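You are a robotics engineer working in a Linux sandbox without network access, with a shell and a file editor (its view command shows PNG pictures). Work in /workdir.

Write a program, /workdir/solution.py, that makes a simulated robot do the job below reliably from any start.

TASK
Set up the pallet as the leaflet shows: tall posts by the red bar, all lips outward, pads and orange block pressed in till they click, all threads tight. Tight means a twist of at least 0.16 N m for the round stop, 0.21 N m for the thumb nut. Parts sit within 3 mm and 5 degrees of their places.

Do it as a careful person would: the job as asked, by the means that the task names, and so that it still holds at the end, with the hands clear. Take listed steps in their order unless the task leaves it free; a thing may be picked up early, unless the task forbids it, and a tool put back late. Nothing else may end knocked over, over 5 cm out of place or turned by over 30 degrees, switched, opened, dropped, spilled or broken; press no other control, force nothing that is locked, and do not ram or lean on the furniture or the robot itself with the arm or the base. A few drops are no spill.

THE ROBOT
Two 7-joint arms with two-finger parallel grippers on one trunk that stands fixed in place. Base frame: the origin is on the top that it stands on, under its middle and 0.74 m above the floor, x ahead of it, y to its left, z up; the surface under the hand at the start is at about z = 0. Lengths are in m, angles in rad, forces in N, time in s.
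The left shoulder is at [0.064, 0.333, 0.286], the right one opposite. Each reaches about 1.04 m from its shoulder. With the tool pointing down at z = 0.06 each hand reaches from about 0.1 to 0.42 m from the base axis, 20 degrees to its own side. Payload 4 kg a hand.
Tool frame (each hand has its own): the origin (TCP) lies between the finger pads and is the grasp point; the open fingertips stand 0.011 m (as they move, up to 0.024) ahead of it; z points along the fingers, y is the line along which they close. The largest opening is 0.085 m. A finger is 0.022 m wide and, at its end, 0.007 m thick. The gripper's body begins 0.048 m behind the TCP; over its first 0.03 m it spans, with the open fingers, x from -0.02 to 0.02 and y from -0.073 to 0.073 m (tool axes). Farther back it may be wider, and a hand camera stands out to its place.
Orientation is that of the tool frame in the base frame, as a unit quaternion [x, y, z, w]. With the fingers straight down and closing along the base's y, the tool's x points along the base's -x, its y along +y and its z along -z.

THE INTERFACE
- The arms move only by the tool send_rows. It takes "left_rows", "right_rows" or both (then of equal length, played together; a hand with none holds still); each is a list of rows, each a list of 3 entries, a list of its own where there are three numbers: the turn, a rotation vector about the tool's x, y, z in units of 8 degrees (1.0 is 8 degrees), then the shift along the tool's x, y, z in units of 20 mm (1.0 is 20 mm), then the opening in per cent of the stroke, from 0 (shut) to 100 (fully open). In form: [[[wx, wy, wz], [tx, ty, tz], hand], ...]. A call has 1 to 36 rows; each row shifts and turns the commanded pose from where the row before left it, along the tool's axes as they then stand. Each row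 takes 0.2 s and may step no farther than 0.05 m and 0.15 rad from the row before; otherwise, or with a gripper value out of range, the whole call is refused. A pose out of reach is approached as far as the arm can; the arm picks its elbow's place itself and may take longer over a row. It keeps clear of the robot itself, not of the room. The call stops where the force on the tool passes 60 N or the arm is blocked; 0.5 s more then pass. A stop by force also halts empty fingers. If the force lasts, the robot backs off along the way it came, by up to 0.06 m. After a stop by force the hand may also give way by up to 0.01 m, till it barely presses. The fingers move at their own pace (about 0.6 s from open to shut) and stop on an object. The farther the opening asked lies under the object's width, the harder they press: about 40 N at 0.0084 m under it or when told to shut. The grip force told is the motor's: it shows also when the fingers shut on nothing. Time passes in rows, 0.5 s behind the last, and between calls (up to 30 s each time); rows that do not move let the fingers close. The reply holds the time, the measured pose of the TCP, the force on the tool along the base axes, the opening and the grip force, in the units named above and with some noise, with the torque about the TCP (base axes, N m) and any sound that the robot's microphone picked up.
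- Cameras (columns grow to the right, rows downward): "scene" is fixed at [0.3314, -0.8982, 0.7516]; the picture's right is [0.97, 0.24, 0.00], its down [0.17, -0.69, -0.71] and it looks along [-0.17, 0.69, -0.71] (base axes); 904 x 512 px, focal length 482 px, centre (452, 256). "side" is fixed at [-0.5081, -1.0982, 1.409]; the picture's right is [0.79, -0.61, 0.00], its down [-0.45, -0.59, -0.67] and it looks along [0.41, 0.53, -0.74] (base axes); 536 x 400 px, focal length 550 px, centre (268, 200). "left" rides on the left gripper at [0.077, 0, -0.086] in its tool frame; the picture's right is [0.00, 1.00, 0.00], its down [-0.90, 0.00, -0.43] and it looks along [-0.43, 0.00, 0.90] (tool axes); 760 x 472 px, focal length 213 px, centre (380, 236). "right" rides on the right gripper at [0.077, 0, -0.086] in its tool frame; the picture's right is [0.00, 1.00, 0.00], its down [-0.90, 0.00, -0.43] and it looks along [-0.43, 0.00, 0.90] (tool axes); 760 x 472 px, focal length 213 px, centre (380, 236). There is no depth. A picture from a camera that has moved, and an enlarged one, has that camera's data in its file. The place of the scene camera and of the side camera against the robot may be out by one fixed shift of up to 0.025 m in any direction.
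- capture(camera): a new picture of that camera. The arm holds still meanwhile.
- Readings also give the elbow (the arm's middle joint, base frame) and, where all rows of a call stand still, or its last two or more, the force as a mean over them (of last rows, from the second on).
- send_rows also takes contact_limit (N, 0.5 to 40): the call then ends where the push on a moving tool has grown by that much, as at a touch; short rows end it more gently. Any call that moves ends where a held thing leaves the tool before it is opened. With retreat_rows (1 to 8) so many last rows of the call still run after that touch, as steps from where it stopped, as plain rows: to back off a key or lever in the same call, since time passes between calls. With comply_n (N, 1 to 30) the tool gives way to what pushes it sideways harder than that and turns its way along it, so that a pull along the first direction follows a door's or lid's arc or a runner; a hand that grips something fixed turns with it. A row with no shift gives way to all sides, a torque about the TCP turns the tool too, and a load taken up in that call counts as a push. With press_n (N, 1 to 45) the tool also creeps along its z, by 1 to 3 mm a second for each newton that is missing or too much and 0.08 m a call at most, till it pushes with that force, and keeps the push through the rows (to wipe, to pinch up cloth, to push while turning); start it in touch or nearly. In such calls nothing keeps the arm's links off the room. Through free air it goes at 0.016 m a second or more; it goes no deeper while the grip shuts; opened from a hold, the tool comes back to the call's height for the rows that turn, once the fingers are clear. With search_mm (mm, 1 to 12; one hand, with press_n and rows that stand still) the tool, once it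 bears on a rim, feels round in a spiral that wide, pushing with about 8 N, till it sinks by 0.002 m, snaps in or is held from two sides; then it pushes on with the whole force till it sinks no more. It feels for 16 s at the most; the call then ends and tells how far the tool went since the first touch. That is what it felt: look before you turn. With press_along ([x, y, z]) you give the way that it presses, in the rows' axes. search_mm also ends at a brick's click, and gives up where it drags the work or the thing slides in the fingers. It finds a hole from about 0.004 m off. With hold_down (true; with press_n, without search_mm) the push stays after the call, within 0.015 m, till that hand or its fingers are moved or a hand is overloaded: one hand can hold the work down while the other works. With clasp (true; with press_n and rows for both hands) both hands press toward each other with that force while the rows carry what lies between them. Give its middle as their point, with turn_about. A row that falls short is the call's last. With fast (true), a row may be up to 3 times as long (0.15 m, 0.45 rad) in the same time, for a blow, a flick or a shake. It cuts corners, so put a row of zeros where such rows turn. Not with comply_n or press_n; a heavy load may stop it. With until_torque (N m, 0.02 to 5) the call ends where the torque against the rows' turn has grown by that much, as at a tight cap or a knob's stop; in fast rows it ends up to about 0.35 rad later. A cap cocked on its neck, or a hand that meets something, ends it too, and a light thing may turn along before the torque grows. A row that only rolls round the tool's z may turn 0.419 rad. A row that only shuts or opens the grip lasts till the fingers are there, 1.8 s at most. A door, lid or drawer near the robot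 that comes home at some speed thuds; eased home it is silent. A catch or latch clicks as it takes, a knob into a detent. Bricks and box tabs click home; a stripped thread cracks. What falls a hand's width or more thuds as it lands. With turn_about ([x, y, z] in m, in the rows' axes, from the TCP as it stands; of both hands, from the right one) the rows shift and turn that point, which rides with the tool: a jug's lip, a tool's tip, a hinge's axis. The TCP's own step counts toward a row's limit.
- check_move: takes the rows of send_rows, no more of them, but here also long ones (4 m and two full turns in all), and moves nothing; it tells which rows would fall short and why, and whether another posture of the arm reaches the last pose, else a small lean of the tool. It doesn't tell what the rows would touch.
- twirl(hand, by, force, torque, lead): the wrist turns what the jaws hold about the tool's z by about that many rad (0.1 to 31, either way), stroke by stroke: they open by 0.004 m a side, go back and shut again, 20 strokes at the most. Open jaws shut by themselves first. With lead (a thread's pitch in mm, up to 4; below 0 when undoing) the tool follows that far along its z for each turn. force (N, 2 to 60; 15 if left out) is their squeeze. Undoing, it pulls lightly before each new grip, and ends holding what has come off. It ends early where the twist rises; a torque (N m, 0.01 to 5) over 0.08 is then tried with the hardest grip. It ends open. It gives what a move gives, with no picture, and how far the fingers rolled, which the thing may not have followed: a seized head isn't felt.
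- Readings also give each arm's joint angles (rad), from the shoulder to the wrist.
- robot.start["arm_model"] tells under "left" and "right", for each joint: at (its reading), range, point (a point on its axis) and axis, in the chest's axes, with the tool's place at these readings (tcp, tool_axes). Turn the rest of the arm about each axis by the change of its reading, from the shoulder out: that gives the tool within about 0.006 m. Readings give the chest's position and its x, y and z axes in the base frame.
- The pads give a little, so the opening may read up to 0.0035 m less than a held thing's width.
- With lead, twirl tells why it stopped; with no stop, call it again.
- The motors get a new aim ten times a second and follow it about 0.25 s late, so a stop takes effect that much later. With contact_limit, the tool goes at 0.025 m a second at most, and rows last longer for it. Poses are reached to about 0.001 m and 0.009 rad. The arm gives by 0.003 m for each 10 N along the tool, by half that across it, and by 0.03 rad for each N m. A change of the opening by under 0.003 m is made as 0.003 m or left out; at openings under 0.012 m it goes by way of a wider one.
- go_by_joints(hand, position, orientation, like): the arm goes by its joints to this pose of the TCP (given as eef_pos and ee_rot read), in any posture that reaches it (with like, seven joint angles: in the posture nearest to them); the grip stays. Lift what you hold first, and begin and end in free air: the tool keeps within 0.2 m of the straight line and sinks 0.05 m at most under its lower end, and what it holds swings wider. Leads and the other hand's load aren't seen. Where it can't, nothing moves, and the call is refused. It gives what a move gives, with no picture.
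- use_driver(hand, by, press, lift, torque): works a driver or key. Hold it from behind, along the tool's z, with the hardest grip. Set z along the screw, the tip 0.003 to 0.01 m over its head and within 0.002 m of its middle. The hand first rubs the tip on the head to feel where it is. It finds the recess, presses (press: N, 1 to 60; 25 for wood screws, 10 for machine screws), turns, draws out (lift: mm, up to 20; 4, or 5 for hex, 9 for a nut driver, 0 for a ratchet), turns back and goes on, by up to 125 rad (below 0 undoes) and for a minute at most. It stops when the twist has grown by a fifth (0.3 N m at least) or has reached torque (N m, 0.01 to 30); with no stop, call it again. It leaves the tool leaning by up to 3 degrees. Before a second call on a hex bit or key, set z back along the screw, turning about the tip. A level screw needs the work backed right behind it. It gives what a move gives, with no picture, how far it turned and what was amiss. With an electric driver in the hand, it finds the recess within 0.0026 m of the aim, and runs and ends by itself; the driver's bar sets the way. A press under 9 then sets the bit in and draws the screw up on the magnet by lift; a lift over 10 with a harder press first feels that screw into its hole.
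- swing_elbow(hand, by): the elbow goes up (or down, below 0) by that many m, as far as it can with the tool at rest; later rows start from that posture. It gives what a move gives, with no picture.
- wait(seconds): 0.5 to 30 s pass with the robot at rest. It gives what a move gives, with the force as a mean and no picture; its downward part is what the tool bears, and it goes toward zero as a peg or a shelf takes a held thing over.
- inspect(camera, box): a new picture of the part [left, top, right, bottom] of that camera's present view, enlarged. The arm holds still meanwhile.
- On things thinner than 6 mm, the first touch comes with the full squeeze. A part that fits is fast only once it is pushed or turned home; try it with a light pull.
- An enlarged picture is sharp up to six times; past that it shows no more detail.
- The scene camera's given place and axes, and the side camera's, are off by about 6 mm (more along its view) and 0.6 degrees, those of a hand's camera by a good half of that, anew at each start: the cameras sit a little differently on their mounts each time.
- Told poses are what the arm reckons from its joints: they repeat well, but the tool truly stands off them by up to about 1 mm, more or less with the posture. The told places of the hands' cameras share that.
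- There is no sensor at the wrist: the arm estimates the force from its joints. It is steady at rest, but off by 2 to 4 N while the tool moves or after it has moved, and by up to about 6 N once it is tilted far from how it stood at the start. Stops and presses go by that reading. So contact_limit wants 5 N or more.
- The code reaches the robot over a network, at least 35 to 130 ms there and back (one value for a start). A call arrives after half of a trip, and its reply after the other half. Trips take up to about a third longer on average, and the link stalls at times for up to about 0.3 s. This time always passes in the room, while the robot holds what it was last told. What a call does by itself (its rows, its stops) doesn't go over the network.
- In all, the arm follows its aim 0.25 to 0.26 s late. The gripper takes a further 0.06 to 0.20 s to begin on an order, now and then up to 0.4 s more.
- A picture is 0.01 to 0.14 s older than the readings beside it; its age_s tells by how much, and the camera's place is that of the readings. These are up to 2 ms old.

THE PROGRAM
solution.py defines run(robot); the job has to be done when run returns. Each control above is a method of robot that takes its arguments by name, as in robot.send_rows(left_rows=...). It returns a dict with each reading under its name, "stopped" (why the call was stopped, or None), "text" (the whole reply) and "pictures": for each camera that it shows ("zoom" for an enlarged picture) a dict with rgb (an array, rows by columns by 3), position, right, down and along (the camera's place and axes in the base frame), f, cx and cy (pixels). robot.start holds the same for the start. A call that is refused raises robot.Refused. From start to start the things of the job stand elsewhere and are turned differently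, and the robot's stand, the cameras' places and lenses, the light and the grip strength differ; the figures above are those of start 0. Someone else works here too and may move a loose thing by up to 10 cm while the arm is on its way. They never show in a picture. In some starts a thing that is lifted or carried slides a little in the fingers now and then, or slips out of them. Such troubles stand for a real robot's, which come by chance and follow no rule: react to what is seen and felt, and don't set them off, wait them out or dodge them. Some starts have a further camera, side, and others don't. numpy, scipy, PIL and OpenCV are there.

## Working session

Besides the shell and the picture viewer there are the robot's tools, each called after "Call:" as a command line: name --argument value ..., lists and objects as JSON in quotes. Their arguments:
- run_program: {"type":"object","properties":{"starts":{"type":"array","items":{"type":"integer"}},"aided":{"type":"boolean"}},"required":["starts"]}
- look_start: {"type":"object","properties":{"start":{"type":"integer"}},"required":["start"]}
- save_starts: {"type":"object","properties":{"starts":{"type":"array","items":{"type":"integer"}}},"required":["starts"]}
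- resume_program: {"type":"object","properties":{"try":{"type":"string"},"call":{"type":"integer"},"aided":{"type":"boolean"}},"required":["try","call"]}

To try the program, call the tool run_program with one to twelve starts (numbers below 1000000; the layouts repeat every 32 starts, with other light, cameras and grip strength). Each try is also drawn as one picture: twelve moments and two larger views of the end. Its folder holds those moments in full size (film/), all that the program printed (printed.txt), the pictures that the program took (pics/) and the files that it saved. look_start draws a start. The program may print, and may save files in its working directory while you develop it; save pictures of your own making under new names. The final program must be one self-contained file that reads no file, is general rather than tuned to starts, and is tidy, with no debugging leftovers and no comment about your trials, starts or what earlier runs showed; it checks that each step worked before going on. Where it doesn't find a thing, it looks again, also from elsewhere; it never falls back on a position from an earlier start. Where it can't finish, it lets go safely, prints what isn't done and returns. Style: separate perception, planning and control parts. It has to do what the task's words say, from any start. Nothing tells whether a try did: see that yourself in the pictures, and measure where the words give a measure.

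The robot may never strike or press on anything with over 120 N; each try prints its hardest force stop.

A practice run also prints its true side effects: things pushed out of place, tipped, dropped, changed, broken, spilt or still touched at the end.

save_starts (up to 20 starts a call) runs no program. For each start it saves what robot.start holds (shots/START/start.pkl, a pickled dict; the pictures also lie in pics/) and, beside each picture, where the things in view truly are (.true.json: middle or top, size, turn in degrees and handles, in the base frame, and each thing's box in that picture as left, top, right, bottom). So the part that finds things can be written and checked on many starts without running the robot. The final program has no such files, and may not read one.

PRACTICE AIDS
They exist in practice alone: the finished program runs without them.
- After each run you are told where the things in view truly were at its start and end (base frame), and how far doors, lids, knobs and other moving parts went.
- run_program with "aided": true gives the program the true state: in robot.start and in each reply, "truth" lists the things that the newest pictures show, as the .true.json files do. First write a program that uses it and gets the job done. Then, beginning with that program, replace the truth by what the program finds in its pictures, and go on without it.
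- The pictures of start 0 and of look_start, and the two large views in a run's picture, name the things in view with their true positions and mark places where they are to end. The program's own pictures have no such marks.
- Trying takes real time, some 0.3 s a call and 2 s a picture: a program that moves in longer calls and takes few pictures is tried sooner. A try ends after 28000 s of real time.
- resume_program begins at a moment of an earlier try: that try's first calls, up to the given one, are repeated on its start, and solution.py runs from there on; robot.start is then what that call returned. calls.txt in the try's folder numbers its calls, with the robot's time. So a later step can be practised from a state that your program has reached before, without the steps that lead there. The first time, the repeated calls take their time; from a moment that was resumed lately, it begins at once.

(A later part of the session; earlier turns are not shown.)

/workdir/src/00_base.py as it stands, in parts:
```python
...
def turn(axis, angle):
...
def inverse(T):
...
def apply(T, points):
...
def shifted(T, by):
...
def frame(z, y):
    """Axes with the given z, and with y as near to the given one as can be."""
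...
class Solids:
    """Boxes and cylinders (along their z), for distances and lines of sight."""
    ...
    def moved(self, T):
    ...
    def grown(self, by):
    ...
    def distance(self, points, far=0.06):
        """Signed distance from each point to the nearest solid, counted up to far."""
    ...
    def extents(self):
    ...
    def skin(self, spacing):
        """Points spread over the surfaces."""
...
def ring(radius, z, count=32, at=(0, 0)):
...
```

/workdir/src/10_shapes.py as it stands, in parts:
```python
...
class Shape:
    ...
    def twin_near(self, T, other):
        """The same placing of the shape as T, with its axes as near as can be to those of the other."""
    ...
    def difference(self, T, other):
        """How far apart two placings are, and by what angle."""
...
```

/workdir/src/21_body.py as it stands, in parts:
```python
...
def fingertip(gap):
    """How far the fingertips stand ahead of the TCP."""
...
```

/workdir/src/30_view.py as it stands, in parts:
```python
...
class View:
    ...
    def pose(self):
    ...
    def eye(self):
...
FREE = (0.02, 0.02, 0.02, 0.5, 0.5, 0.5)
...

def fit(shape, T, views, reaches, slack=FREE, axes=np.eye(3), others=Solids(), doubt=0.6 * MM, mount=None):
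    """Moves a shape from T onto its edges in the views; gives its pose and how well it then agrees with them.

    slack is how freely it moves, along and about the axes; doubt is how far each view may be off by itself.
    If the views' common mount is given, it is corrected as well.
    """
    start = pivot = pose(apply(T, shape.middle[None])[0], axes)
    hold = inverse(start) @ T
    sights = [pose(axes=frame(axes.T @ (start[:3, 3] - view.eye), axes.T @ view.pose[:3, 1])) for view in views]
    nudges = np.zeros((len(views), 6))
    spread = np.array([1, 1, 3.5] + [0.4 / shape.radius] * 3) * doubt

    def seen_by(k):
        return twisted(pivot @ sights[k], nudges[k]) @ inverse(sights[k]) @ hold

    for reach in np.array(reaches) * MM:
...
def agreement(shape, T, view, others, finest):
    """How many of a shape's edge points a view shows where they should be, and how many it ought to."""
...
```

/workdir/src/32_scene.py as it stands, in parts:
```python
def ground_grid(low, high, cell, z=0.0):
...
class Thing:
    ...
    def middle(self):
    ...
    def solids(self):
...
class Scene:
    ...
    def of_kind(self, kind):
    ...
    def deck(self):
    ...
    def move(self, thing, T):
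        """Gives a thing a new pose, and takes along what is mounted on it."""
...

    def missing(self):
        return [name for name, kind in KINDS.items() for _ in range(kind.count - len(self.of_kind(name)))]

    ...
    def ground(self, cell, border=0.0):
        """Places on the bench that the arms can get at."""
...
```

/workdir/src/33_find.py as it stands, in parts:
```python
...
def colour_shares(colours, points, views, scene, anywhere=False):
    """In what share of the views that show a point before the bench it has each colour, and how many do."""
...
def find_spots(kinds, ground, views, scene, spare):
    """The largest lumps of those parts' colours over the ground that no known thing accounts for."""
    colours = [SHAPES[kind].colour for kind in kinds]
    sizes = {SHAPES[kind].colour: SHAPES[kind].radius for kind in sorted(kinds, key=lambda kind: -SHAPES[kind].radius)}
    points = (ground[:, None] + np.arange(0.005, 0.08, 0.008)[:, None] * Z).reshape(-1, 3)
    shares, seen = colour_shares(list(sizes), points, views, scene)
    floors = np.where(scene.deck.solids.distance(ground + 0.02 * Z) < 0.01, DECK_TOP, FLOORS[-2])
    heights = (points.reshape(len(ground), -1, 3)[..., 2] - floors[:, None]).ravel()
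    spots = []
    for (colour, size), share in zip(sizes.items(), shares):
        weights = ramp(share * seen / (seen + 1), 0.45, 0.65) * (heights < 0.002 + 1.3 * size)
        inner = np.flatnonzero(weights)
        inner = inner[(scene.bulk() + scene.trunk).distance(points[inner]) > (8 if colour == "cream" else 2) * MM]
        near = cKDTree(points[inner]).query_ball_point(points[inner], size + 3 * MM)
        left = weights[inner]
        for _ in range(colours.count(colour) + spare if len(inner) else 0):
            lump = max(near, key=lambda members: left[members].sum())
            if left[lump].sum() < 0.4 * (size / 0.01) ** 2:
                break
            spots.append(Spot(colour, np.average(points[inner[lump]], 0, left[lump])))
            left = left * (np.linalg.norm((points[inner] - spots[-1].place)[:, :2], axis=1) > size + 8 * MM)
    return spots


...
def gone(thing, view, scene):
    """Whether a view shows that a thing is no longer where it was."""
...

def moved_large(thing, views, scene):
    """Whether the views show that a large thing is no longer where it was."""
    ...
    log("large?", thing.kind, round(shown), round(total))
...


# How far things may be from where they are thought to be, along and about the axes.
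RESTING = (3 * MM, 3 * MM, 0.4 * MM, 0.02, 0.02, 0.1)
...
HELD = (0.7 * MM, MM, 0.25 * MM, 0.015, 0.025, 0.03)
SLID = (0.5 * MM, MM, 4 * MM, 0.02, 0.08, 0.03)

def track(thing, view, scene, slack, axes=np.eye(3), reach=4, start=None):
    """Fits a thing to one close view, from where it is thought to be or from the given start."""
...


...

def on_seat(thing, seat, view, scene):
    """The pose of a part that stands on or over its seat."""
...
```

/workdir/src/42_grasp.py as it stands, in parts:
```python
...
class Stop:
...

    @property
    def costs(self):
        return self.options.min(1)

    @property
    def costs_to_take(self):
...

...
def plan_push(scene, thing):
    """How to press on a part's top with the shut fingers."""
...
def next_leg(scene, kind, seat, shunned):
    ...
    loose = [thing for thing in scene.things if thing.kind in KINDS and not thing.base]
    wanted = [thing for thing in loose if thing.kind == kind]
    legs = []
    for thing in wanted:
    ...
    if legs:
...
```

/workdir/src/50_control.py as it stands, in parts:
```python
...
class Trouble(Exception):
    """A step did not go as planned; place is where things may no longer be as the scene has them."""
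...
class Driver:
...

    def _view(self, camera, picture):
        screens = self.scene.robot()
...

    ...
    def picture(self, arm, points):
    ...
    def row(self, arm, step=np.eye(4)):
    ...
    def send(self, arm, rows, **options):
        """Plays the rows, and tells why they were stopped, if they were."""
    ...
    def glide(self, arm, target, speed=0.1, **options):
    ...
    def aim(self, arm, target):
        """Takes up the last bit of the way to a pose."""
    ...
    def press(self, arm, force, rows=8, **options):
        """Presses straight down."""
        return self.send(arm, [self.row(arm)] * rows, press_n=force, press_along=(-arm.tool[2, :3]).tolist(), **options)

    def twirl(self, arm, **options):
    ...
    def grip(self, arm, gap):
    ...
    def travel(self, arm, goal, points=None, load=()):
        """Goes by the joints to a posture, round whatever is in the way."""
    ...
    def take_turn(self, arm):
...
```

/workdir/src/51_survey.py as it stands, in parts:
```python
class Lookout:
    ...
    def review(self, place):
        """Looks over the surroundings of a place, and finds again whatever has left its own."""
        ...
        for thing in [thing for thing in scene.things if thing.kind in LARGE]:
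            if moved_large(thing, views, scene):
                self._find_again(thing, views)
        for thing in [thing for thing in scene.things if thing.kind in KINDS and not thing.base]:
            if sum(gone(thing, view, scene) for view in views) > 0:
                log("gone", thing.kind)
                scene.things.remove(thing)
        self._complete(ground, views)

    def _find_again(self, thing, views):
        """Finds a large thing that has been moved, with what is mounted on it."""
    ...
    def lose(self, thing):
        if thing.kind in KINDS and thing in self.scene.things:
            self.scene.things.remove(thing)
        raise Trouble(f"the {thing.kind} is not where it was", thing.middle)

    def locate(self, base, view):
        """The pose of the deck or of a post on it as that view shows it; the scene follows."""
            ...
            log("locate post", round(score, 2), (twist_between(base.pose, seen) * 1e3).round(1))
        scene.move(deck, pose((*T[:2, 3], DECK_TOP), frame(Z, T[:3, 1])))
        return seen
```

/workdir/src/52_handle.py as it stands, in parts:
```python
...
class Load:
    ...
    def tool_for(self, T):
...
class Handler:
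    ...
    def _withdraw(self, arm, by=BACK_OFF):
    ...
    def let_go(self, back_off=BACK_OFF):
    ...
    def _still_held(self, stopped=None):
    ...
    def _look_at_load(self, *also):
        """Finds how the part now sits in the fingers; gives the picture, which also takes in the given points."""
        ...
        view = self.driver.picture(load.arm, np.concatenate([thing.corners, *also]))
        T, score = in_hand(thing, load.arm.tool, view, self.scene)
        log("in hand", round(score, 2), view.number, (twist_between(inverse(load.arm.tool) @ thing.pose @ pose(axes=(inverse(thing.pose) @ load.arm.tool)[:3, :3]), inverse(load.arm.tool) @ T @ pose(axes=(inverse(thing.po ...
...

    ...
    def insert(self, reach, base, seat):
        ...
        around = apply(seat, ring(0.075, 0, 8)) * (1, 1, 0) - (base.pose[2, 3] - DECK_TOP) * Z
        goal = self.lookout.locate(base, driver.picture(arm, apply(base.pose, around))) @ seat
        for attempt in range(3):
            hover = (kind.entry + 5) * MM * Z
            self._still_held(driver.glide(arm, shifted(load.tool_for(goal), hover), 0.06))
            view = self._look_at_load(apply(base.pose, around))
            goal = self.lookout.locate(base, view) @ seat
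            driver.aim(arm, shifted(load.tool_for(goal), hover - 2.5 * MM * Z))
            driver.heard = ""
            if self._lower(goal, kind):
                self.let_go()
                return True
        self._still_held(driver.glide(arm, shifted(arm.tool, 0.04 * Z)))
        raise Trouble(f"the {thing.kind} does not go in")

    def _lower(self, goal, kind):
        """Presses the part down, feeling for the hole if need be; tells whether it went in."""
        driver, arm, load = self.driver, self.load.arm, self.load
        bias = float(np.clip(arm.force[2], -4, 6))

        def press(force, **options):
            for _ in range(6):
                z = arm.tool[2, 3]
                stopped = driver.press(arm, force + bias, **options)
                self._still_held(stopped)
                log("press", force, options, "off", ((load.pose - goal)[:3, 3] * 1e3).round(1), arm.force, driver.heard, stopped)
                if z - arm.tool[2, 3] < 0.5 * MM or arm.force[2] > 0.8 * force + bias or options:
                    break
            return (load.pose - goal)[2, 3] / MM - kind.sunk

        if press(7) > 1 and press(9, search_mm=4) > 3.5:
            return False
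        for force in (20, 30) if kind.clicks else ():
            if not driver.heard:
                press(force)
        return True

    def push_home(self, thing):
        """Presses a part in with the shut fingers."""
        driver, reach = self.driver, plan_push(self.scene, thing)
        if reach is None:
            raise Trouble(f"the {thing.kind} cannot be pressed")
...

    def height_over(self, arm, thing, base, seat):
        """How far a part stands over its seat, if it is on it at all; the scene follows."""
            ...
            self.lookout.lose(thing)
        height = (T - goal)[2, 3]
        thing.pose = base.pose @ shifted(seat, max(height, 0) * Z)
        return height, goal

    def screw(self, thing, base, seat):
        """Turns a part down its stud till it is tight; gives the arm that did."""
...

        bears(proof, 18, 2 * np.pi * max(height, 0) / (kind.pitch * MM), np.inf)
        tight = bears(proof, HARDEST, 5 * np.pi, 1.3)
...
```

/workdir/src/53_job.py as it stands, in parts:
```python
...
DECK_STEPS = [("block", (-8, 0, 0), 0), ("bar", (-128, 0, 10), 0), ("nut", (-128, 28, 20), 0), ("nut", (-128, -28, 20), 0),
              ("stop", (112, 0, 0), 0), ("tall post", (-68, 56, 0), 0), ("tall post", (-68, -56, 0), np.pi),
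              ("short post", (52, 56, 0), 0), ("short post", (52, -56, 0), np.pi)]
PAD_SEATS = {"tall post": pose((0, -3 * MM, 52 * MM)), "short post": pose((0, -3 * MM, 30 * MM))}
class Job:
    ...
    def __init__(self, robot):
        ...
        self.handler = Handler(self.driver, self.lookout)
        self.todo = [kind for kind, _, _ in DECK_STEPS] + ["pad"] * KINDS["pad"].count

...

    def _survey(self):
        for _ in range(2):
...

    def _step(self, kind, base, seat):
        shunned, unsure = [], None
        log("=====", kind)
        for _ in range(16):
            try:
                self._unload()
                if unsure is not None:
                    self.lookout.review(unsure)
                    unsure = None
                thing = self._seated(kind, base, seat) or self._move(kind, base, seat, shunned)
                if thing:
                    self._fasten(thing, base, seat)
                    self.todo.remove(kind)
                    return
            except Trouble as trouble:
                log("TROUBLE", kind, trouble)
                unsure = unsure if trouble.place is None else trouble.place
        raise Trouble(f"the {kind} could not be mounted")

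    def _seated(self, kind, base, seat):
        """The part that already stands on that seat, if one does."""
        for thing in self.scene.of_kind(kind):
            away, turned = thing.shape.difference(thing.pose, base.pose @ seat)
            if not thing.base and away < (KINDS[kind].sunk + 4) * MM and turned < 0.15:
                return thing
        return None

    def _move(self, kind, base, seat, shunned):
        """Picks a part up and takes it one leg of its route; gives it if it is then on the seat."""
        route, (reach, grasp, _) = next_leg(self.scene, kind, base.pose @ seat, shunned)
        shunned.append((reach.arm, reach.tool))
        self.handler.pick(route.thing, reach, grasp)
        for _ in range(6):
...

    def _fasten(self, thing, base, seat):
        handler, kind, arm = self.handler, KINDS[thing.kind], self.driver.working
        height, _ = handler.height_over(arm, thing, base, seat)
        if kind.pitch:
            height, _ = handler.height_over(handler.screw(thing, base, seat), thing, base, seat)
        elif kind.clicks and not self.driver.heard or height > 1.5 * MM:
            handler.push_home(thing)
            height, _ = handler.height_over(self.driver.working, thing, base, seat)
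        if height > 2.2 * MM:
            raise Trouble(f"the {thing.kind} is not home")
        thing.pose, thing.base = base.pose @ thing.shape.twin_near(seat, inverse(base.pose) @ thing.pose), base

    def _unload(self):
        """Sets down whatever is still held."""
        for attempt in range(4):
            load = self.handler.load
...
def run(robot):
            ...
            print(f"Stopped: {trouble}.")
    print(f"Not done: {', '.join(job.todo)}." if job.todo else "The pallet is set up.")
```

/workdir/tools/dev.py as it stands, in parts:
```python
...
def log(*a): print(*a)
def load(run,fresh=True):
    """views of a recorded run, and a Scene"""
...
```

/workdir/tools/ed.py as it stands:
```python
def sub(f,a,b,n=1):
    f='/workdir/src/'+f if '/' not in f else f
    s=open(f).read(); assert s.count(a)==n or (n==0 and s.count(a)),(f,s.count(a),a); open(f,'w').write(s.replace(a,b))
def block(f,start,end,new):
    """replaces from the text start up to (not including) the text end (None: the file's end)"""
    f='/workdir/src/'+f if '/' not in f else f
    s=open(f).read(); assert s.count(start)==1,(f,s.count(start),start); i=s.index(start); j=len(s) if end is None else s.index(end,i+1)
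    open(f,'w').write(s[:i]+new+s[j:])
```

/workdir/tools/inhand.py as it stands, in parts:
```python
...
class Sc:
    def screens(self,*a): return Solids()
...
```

```bash
cd /workdir; export PYTHONPATH=$PYTHONPATH:tools OMP_NUM_THREADS=1; python3 - <<'EOF'
from ed import *
# pivot for fits
sub('30_view.py','''def fit(shape, T, views, reaches, slack=FREE, axes=np.eye(3), others=Solids(), doubt=0.6 * MM, mount=None):
    """Moves a shape from T onto its edges in the views; gives its pose and how well it then agrees with them.

    slack is how freely it moves, along and about the axes; doubt is how far each view may be off by itself.
    If the views' common mount is given, it is corrected as well.
    """
    start = pivot = pose(apply(T, shape.middle[None])[0], axes)
''','''def fit(shape, T, views, reaches, slack=FREE, axes=np.eye(3), others=Solids(), doubt=0.6 * MM, mount=None, about=None):
    """Moves a shape from T onto its edges in the views; gives its pose and how well it then agrees with them.

    slack is how freely it moves along the axes, and turns about them at its middle or at the given point.
    doubt is how far each view may be off by itself. If the views' common mount is given, it is corrected as well.
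    """
    start = pivot = pose(apply(T, shape.middle[None])[0] if about is None else about, axes)
''')
block('33_find.py','def moved_large(','# How far things may be','''def unmatched(thing, views, scene):
    """Whether the views show no edges where a thing ought to have them."""
    shown, total = np.sum([agreement(thing.shape, thing.pose, view, scene.screens(thing), 2.5 * MM) for view in views], 0)
    log("there?", thing.kind, round(shown), round(total))
    return total > 60 and shown < 0.3 * total


''')
block('33_find.py','def track(','def on_seat(','''def track(thing, view, scene, slack, axes=np.eye(3), reach=4, start=None, about=None):
    """Fits a thing to one close view, from where it is thought to be or from the given start."""
    reaches = [step for step in (12, 8, 6, 4, 3, 2, 1.2, 0.8, 0.6) if step <= reach]
    return fit(thing.shape, thing.pose if start is None else start, [view], reaches, slack, axes,
               scene.screens(thing).grown(0.8 * MM), 0.15 * MM, about=about)


def in_hand(thing, tool, gap, view, scene):
    """The pose of a held part: near to where it was in the fingers, unless it has slid down or swung."""
    firm, score = track(thing, view, scene, HELD, tool[:3, :3], 2)
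    aside = abs((apply(firm, thing.shape.middle[None])[0] - thing.middle) @ tool[:3, 0])
    if score > 0.82 and aside < 1.2 * MM:
        return firm, score
    face = apply(tool, ground_grid((-0.01, fingertip(gap) - 0.035), (0.0101, fingertip(gap)), 2 * MM).reshape(-1, 3)[:, [0, 2, 1]])
    depth = thing.solids.distance(face)
    pinch = pose(face[depth < max(depth.min() + MM, 0)].mean(0), tool[:3, :3])
    axes = frame(tool[:3, 1], Z)[:, [0, 2, 1]] * (-1, 1, 1)
    starts = [shifted(pinch @ turn(Y, angle) @ inverse(pinch) @ thing.pose, -drop * MM * Z)
              for angle in ((0,) if score > 0.6 else (0, 0.25, -0.25)) for drop in (2, 6, 11)]
    found = [track(thing, view, scene, SLID, axes, 3, start, pinch[:3, 3]) for start in starts]
    slid, better = max(((T, fitness) for T, fitness in found if thing.shape.solids.moved(T).distance(face).min() < MM),
                       key=lambda item: item[1], default=(firm, score))
    log("  firm", round(score, 2), round(aside * 1e3, 1), "slid", round(better, 2), ((slid - thing.pose)[:3, 3] * 1e3).round(1))
    sank = (slid - thing.pose)[2, 3] < 0 or score < 0.6
    return (slid, better) if sank and better > score + (0.05 if aside < 1.2 * MM else -0.02) else (firm, score)


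''')
sub('52_handle.py','in_hand(thing, load.arm.tool, view, self.scene)','in_hand(thing, load.arm.tool, load.arm.gap, view, self.scene)')
EOF
for k in pad block bar nut stop "tall post" "short post"; do echo $k; python3 tools/inhand.py "$k" > /tmp/o.txt; python3 - <<'EOF'
import re,numpy as np
n=0;star=0;sc=[]
for l in open('/tmp/o.txt'):
    parts=l.strip().split('|'); flag=False
    for p in parts[1:]:
        a=p.split(); v=list(map(float,a[2].strip('*').split(','))); n+=1; star+='*' in p; sc.append(float(a[1]))
        if abs(v[2])>0.6 or abs(v[3])>2 or abs(v[0])>2 or float(a[1])<0.62: flag=True
    if flag: print('  ',l.strip()[:170])
print('  n',n,'tried slid',star,np.percentile(sc,[2,10,50]))
EOF
done
```

```text
pad
   69 start36 lean45 |205 0.82 -0.5,-0.2,-0.1,-0 |206 0.80 2.5,-0.0,0.2,-1* |207 0.85 -0.1,0.1,-0.0,0
   115 start40 lean30 |168 0.89 -0.3,0.8,0.0,-0 |169 0.88 0.4,-1.8,0.1,-0 |170 0.89 0.3,-0.3,0.1,-0 |172 0.49 -0.3,-0.1,0.0,0*
   130 start42 lean60 |192 0.81 -0.5,0.6,-0.0,1* |193 0.61 0.1,-0.0,0.0,-0* |194 0.78 -0.6,-1.1,-0.4,-15*
   156 start13 lean15 |176 0.84 1.0,-0.7,0.1,-0 |177 0.67 -0.1,1.2,0.0,-0* |178 0.80 -0.5,0.5,1.1,-1*
   232 start19 lean30 |213 0.74 0.2,0.8,1.0,-1* |214 0.74 -1.1,-1.3,-0.1,-0* |215 0.75 -0.4,-0.2,0.0,-0* |217 0.82 0.4,0.4,0.1,0
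   247 start20 lean45 |212 0.81 -0.1,1.2,0.6,5* |213 0.83 -1.0,-1.4,-0.1,-0 |214 0.85 -0.1,-0.5,-0.0,-1
  n 251 tried slid 56 [0.74 0.8  0.85]
block
   72 start38 lean0 |96 0.92 -0.8,-0.1,-0.1,-0 |97 0.79 0.8,0.2,3.3,-1* |98 0.82 0.3,0.1,-0.1,-0* |100 0.86 0.0,-0.2,-0.0,1
   73 start38 lean0 |111 0.92 -0.5,-0.1,-0.1,-0 |112 0.90 2.2,0.4,0.2,0* |113 0.91 0.4,-0.0,0.0,0 |115 0.90 0.0,-0.1,0.0,0
   89 start39 lean30 |83 0.94 1.5,-0.0,1.7,3* |84 0.94 1.4,1.2,0.1,-0* |85 0.94 -0.4,-0.1,-0.1,-0 |87 0.94 0.2,-0.2,0.1,-0
   117 start42 lean0 |85 0.91 -0.5,0.3,-0.1,-0 |86 0.91 0.5,-1.1,1.9,2* |87 0.91 -0.0,-0.1,-0.0,0 |89 0.90 0.2,0.1,0.0,0
   144 start13 lean0 |85 0.90 -0.1,-0.2,0.1,1 |86 0.89 0.1,0.7,1.4,3* |88 0.86 -0.3,-0.0,0.0,0
   219 start19 lean15 |98 0.87 -0.4,0.6,0.1,0 |99 0.90 0.1,-0.5,2.2,1* |100 0.90 -0.2,0.0,-0.1,-0 |102 0.92 -0.0,0.0,-0.0,0
  n 64 tried slid 12 [0.79 0.85 0.9 ]
bar
   90 start39 lean0 |91 0.94 -0.1,-1.0,0.2,0 |92 0.95 -0.4,-0.3,2.1,-0* |94 0.94 0.3,0.3,0.1,0
  n 48 tried slid 3 [0.897 0.92  0.94 ]
nut
   91 start39 lean30 |108 0.60 -0.5,-0.0,-0.0,0* |109 0.91 -0.0,0.1,-0.0,-0 |111 0.91 -0.2,0.3,-0.0,0
  n 100 tried slid 10 [0.7188 0.85   0.9   ]
stop
   56 start36 lean45 |114 0.92 0.7,-0.2,0.2,0 |115 0.88 -1.7,1.1,0.2,-0* |116 0.86 0.2,-0.5,0.3,-0 |118 0.47 -0.2,0.6,0.0,-1*
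   148 start13 lean45 |118 0.89 0.2,-1.0,0.1,-1 |119 0.85 -1.6,1.6,-0.0,-1* |120 0.85 -0.5,-0.1,0.0,0 |122 0.79 0.1,-0.2,0.8,-1*
   162 start14 lean45 |117 0.95 0.4,-0.2,0.1,0 |118 0.88 -2.3,1.1,-0.1,0* |119 0.89 0.2,0.2,0.0,0 |121 0.83 -0.1,-0.2,-0.1,-0
  n 67 tried slid 14 [0.67 0.77 0.9 ]
tall post
   42 start35 lean0 |154 0.90 0.3,-0.5,0.2,0 |155 0.69 0.6,0.3,7.0,1* |156 0.68 -0.6,-0.0,-0.0,-0* |158 0.73 0.5,-0.2,0.0,0*
   60 start36 lean0 |144 0.92 -1.3,0.5,-0.3,0* |145 0.25 0.0,-0.6,-0.0,0* |147 0.89 -0.2,-0.4,-0.0,-0
   80 start38 lean45 |166 0.82 -0.2,0.3,0.1,3* |167 0.90 -0.1,-0.3,-0.1,-3 |169 0.90 0.0,-0.4,0.0,-0
   110 start40 lean0 |131 0.94 -0.1,-0.7,-0.2,1 |132 0.94 -0.6,-0.1,4.9,-3* |133 0.94 0.0,0.1,0.0,-0 |135 0.92 -0.1,0.1,-0.0,0
   150 start13 lean0 |135 0.94 0.8,0.5,1.1,0* |136 0.80 -0.9,-0.1,-0.1,-0* |138 0.94 -0.5,-0.2,-0.1,0
   163 start14 lean0 |127 0.86 0.6,-1.1,0.3,0 |128 0.87 0.1,1.5,1.0,1* |129 0.85 0.2,-0.1,0.0,-0 |131 0.90 -0.1,0.1,0.0,0
   164 start14 lean90 |135 0.94 -0.6,0.2,1.3,-0* |136 0.87 -1.5,-0.5,-0.2,0* |137 0.87 0.1,-0.2,0.1,-0
   239 start20 lean15 |141 0.89 -1.0,-0.2,1.0,-0* |142 0.88 0.3,0.6,0.3,-0 |144 0.89 -0.2,0.1,0.0,0
   255 start21 lean0 |127 0.94 0.5,0.7,-0.1,0 |128 0.88 -0.2,-1.3,1.7,-1* |129 0.90 -0.3,-0.1,-0.1,-0 |131 0.91 0.3,0.1,0.1,0
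  n 123 tried slid 23 [0.6844 0.82   0.9   ]
short post
   63 start36 lean0 |164 0.92 -0.6,-0.3,-0.0,0 |165 0.30 0.3,0.1,0.1,0* |167 0.89 -0.2,-0.2,0.0,-0
   83 start38 lean0 |187 0.94 -0.4,0.2,0.0,0 |188 0.90 0.4,1.0,6.1,-1* |189 0.93 -0.2,-0.0,-0.1,0 |191 0.90 0.0,-0.1,-0.1,-0
   113 start40 lean0 |153 0.93 0.2,-0.8,0.0,1 |154 0.86 -0.6,1.1,2.5,-0* |155 0.84 -0.2,0.4,0.0,-0 |157 0.89 -0.0,-0.2,0.0,0
   125 start42 lean0 |148 0.89 0.8,0.2,0.3,0 |149 0.90 0.5,-0.1,2.1,1* |150 0.91 0.1,0.3,-0.1,-0 |152 0.89 -0.1,-0.1,-0.1,0
   139 start4 lean15 |89 0.92 0.7,0.5,0.1,0 |90 0.88 0.9,-1.2,0.8,0* |91 0.85 -0.1,0.0,-0.1,-0 |93 0.87 0.4,0.1,-0.2,0
   167 start14 lean60 |156 0.89 0.4,1.0,0.3,-0 |157 0.58 0.0,-0.6,0.1,0*
   168 start14 lean0 |162 0.90 -0.2,0.2,0.2,0 |163 0.83 -0.3,-0.1,0.1,0 |165 0.89 -0.3,-0.0,0.8,0*
  n 136 tried slid 18 [0.787 0.83  0.9  ]
```

```bash
cd /workdir; export PYTHONPATH=$PYTHONPATH:tools OMP_NUM_THREADS=1; python3 tools/inshow.py 130:0 130:1 130:2 115:3 60:1 56:3 167:1 42:1 >/dev/null; grep -hE "in hand [0-9.]+ (145|165|118) " runs/022_start36/log.txt;  grep -hE "in hand [0-9.]+ (172) " runs/022_start40/log.txt
```

```text
1039s/606 in hand 0.78 118 [ 0.   0.6  0.2  0.1 -0.9 -0.5] 34.4
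1416s/796 in hand 0.9 145 [ 0.1 -0.7  0.  -1.2  3.3 -4.1] 34.0
1583s/888 in hand 0.88 165 [ 0.4  0.2  0.1 -2.1  5.3 -0.2] 34.0
1472s/885 in hand 0.69 172 [-0.3 -0.1  0.   0.9  6.4 -1.8] 17.2
```

View /workdir/view/v.png

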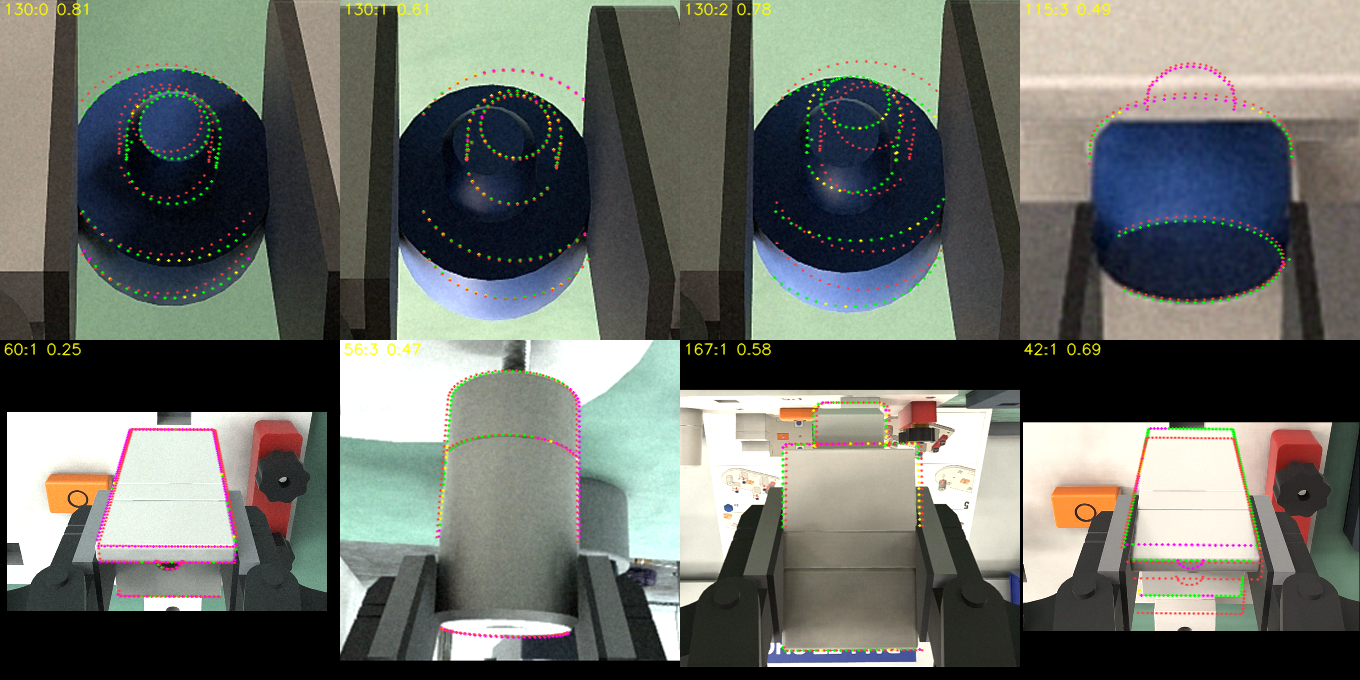

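```bash
cd /workdir; export PYTHONPATH=$PYTHONPATH:tools OMP_NUM_THREADS=1; python3 - <<'EOF'
from ed import *
sub('33_find.py','''        return firm, score
    face = ''','''        return firm, score
    for nudge in ring(1.5 * MM, 0, 6) @ tool[:3, :3].T if score < 0.75 else ():
        T, fitness = track(thing, view, scene, HELD, tool[:3, :3], 2, shifted(thing.pose, nudge))
        if fitness > score + 0.03:
            firm, score, aside = T, fitness, abs((T - thing.pose)[:3, 3] @ tool[:3, 0])
    face = ''')
EOF
python3 tools/inhand.py pad | grep -E "^(130|156|232|173|247|115|129|48|49) "
```

```text
48 start35 lean60 |197 0.83 -0.4,0.7,-0.1,1
49 start35 lean60 |205 0.83 -0.2,-0.7,-0.0,0 |206 0.89 0.7,0.6,0.0,0
115 start40 lean30 |168 0.89 -0.3,0.8,0.0,-0 |169 0.88 0.4,-1.8,0.1,-0 |170 0.89 0.3,-0.3,0.1,-0 |172 0.49 -0.3,-0.1,0.0,0*
129 start42 lean60 |184 0.84 -1.2,-0.6,-0.1,1
130 start42 lean60 |192 0.81 -0.5,0.6,-0.0,1* |193 0.85 -1.5,-1.9,-0.1,0* |194 0.84 -0.1,0.1,-0.0,0
156 start13 lean15 |176 0.84 1.0,-0.7,0.1,-0 |177 0.67 -0.1,1.2,0.0,-0* |178 0.80 -0.5,0.5,1.1,-1*
173 start14 lean15 |197 0.78 0.5,0.4,0.0,-0* |198 0.79 0.5,0.3,0.0,-0* |199 0.80 0.1,0.4,0.0,-0* |200 0.80 0.0,-0.1,-0.0,-0*
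232 start19 lean30 |213 0.74 0.2,0.8,1.0,-1* |214 0.74 -1.1,-1.3,-0.1,-0* |215 0.75 -0.4,-0.2,0.0,-0* |217 0.82 0.4,0.4,0.1,0
247 start20 lean45 |212 0.81 -0.1,1.2,0.6,5* |213 0.83 -1.0,-1.4,-0.1,-0 |214 0.85 -0.1,-0.5,-0.0,-1
```

```bash
cd /workdir; export PYTHONPATH=$PYTHONPATH:tools OMP_NUM_THREADS=1; python3 - <<'EOF'
from ed import *
sub('32_scene.py','''    def missing(self):''','''    def remove(self, thing):
        """Strikes a thing out, with what is mounted on it."""
        self.things[:] = [other for other in self.things if thing not in (other, other.base)]

    def missing(self):''')
sub('33_find.py','''    points = (ground[:, None] + np.arange(0.005, 0.08, 0.008)[:, None] * Z).reshape(-1, 3)
    shares, seen = colour_shares(list(sizes), points, views, scene)
    floors = np.where(scene.deck.solids.distance(ground + 0.02 * Z) < 0.01, DECK_TOP, FLOORS[-2])
    heights''','''    floors = np.where(scene.deck.solids.distance(ground + 0.02 * Z) < 0.01, DECK_TOP, FLOORS[-2])
    for body in [thing.solids[:1] for thing in scene.things if thing.base]:
        over = body.distance(ground + body.poses[0, 2, 3] * Z) < 5 * MM
        floors[over] = np.maximum(floors[over], body.poses[0, 2, 3] + body.extents[0, 2])
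    levels = np.maximum(floors - DECK_TOP, 0)[:, None] + np.arange(0.005, 0.08, 0.008)
    points = (ground[:, None] + levels[..., None] * Z).reshape(-1, 3)
    shares, seen = colour_shares(list(sizes), points, views, scene)
    heights''')
sub('33_find.py','''heights = (points.reshape(len(ground), -1, 3)[..., 2] - floors[:, None]).ravel()''','''heights = (levels - floors[:, None]).ravel()''')
sub('42_grasp.py','''    wanted = [thing for thing in loose if thing.kind == kind]
    legs = []''','''    way_in = apply(shifted(seat, np.array([0, 0.015, 0.03])[:, None] * Z), SHAPES[kind].solids.skin(5 * MM))
    blocking = [thing for thing in loose if thing.solids.distance(way_in).min() < 2 * MM]
    wanted = [thing for thing in blocking[:1] or loose if thing.kind == kind]
    legs = []''')
sub('50_control.py','''    def _view(self, camera, picture):''','''    @property
    def clicked(self):
        return "snap" in self.heard or "click" in self.heard

    def _view(self, camera, picture):''')
sub('50_control.py','''        return self.send(arm, [self.row(arm)] * rows, press_n=force, press_along=(-arm.tool[2, :3]).tolist(), **options)
''','''        stopped = self.send(arm, [self.row(arm)] * rows, press_n=force, press_along=(-arm.tool[2, :3]).tolist(), **options)
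        if "passed its limit" in str(stopped):
            raise Trouble(f"the {arm.side} hand was knocked", arm.tool[:3, 3])
        return stopped
''')
sub('51_survey.py','''            if moved_large(thing, views, scene):
                self._find_again(thing, views)
        for thing in [thing for thing in scene.things if thing.kind in KINDS and not thing.base]:
            if sum(gone(thing, view, scene) for view in views) > 0:
                log("gone", thing.kind)
                scene.things.remove(thing)
''','''            if unmatched(thing, views, scene):
                self._find_again(thing, views)
        for thing in [thing for thing in scene.things if thing.kind in KINDS]:
            if unmatched(thing, views, scene) if thing.base else any(gone(thing, view, scene) for view in views):
                log("gone", thing.kind)
                scene.remove(thing)
''')
sub('51_survey.py','''        if thing.kind in KINDS and thing in self.scene.things:
            self.scene.things.remove(thing)
''','''        if thing.kind in KINDS:
            self.scene.remove(thing)
''')
sub('51_survey.py','''        scene.move(deck, pose((*T[:2, 3], DECK_TOP), frame(Z, T[:3, 1])))
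        return seen''','''        scene.move(deck, pose((*T[:2, 3], DECK_TOP), frame(Z, T[:3, 1])))
        if score < 0.45:
            self.lose(base)
        return seen''')
block('52_handle.py','''        goal = self.lookout.locate(base, driver.picture(arm, apply(base.pose, around))) @ seat''','''    def height_over(''','''        goal = self.lookout.locate(base, driver.picture(arm, apply(base.pose, around))) @ seat
        hover = (kind.entry + 5) * MM * Z
        try:
            for _ in range(3):
                self._still_held(driver.glide(arm, shifted(load.tool_for(goal), hover), 0.06))
                view = self._look_at_load(apply(base.pose, around))
                goal = self.lookout.locate(base, view) @ seat
                driver.aim(arm, shifted(load.tool_for(goal), hover - 2.5 * MM * Z))
                if self._lower(goal, kind):
                    self.let_go()
                    return True
            raise Trouble(f"the {thing.kind} does not go in")
        finally:
            if self.load:
                driver.glide(arm, shifted(arm.tool, 0.04 * Z))

    def _lower(self, goal, kind):
        """Presses the part down, feeling for the hole if need be; tells whether it went in."""
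        driver, arm, load = self.driver, self.load.arm, self.load
        bias, driver.heard = float(np.clip(arm.force[2], -4, 6)), ""

        def press(force, **options):
            for _ in range(6):
                z = arm.tool[2, 3]
                stopped = driver.press(arm, force + bias, **options)
                self._still_held(stopped)
                log("press", force, options, "off", ((load.pose - goal)[:3, 3] * 1e3).round(1), arm.force, driver.heard, stopped)
                if z - arm.tool[2, 3] < 0.5 * MM or arm.force[2] > 0.8 * force + bias or options:
                    break
            return (load.pose - goal)[2, 3] / MM - kind.sunk

        if press(7) > 1 and press(9, search_mm=4) > 3.5 and not driver.clicked:
            return False
        heights = [press(force) for force in (20, 30) if kind.clicks and not driver.clicked]
        return not heights or driver.clicked or heights[-1] < 1

    def push_home(self, thing):
        """Presses on a part with the shut fingers; gives how far its top then is over where it was thought to be."""
        driver, reach = self.driver, plan_push(self.scene, thing)
        if reach is None:
            raise Trouble(f"the {thing.kind} cannot be pressed")
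        arm = reach.arm
        driver.take_turn(arm)
        driver.grip(arm, 0)
        driver.travel(arm, reach.raised)
        driver.glide(arm, shifted(reach.tool, 0.008 * Z), 0.06)
        for force in (8, 22, 35):
            if force < 30 or not driver.clicked:
                driver.press(arm, force, 10)
                log("push", force, ((arm.tool - reach.tool)[:3, 3] * 1e3).round(1), arm.force, driver.heard)
        over = (arm.tool - reach.tool)[2, 3]
        self._withdraw(arm)
        return over

''')
sub('52_handle.py','''        height = (T - goal)[2, 3]
        thing.pose = base.pose @ shifted(seat, max(height, 0) * Z)
''','''        height = max((T - goal)[2, 3], 0)
        thing.pose = base.pose @ shifted(seat, height * Z)
''')
sub('52_handle.py','2 * np.pi * max(height, 0) / (kind.pitch * MM)','2 * np.pi * height / (kind.pitch * MM)')
block('53_job.py','''        self.todo = [''','''    def _survey(''','''
    def todo(self):
        """The parts that are not mounted."""
        return [name for name, kind in KINDS.items()
                for _ in range(kind.count - sum(bool(thing.base) for thing in self.scene.of_kind(name)))]

    def do(self):
        self._survey()
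        for _ in range(2 * len(self.todo())):
            if self.todo():
                self._step(*self._next_step())

    def _next_step(self):
        """The first seat that is still to be filled: the kind of part, what it goes on, and its pose on that."""
        scene = self.scene
        steps = [(kind, scene.deck, pose(np.array(place) * MM, rot(angle * Z))) for kind, place, angle in DECK_STEPS]
        steps += [("pad", post, seat) for kind, seat in PAD_SEATS.items() for post in scene.of_kind(kind)]
        return next(step for step in steps if not any(thing.base for thing in self._seated(*step)))

''')
block('53_job.py','''    def _step(''','''    def _move(''','''    def _step(self, kind, base, seat):
        """Mounts one part, unless an earlier step turns out to be undone."""
        shunned, unsure, jammed, todo = [], None, False, self.todo()
        self.driver.heard = ""
        log("=====", kind)
        for _ in range(16):
            try:
                self._unload()
                if unsure is not None:
                    self.lookout.review(unsure)
                    unsure = None
                if self.todo() != todo:
                    return
                seated = [] if jammed else self._seated(kind, base, seat)
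                thing = seated[0] if seated else self._move(kind, base, seat, shunned)
                jammed = False
                if thing and self._fasten(thing, base, seat):
                    return
                if thing:
                    jammed = not KINDS[kind].pitch
                    self.lookout.lose(thing)
            except Trouble as trouble:
                log("TROUBLE", kind, trouble)
                unsure = unsure if trouble.place is None else trouble.place
        raise Trouble(f"the {kind} could not be mounted")

    def _seated(self, kind, base, seat):
        """The parts that stand on that seat."""
        offsets = {thing: thing.shape.difference(thing.pose, base.pose @ seat) for thing in self.scene.of_kind(kind)}
        return [thing for thing, (away, turned) in offsets.items() if away < (KINDS[kind].sunk + 4) * MM and turned < 0.15]

''')
block('53_job.py','''    def _fasten(''','''    def _unload(''','''    def _fasten(self, thing, base, seat):
        """Screws or presses a part home on its seat; tells whether it then is."""
        driver, handler, kind = self.driver, self.handler, KINDS[thing.kind]
        height, _ = handler.height_over(driver.working, thing, base, seat)
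        if kind.pitch:
            height, _ = handler.height_over(handler.screw(thing, base, seat), thing, base, seat)
        elif kind.clicks and not driver.clicked or height > 1.5 * MM:
            felt = height + handler.push_home(thing)
            height = max(felt, handler.height_over(driver.working, thing, base, seat)[0])
        if height > 2.2 * MM and not (kind.clicks and driver.clicked):
            return False
        thing.pose, thing.base = base.pose @ thing.shape.twin_near(seat, inverse(base.pose) @ thing.pose), base
        return True

''')
sub('53_job.py','''    print(f"Not done: {', '.join(job.todo)}." if job.todo else "The pallet is set up.")''','''    print(f"Not mounted: {', '.join(job.todo())}." if job.todo() else "The pallet is set up.")''')
EOF
grep -n "moved_large\|\.todo" src/*.py exp/*.py; cat exp/hand.py; python3 tools/build.py exp/dbg.py,exp/full.py
```

```text
src/53_job.py:25:        for _ in range(2 * len(self.todo())):
src/53_job.py:26:            if self.todo():
src/53_job.py:47:        shunned, unsure, jammed, todo = [], None, False, self.todo()
src/53_job.py:56:                if self.todo() != todo:
src/53_job.py:135:    print(f"Not mounted: {', '.join(job.todo())}." if job.todo() else "The pallet is set up.")
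def _do(self):
    self._survey()
    odd=[p for p in self.scene.of_kind('pad') if p.pose[2,2]<0.8]
    for p in self.scene.of_kind('pad'):
        if p not in odd: p.base=True
    for kind, place, angle in DECK_STEPS[::-1][:min(len(odd),2)]:
        self._step(kind, self.scene.deck, pose(np.array(place) * MM, rot(angle * Z)))
    for post in [t for t in self.scene.of_kind('short post') if t.base]:
        self._step("pad", post, PAD_SEATS[post.kind])
Job.do=_do
2607 lines
```

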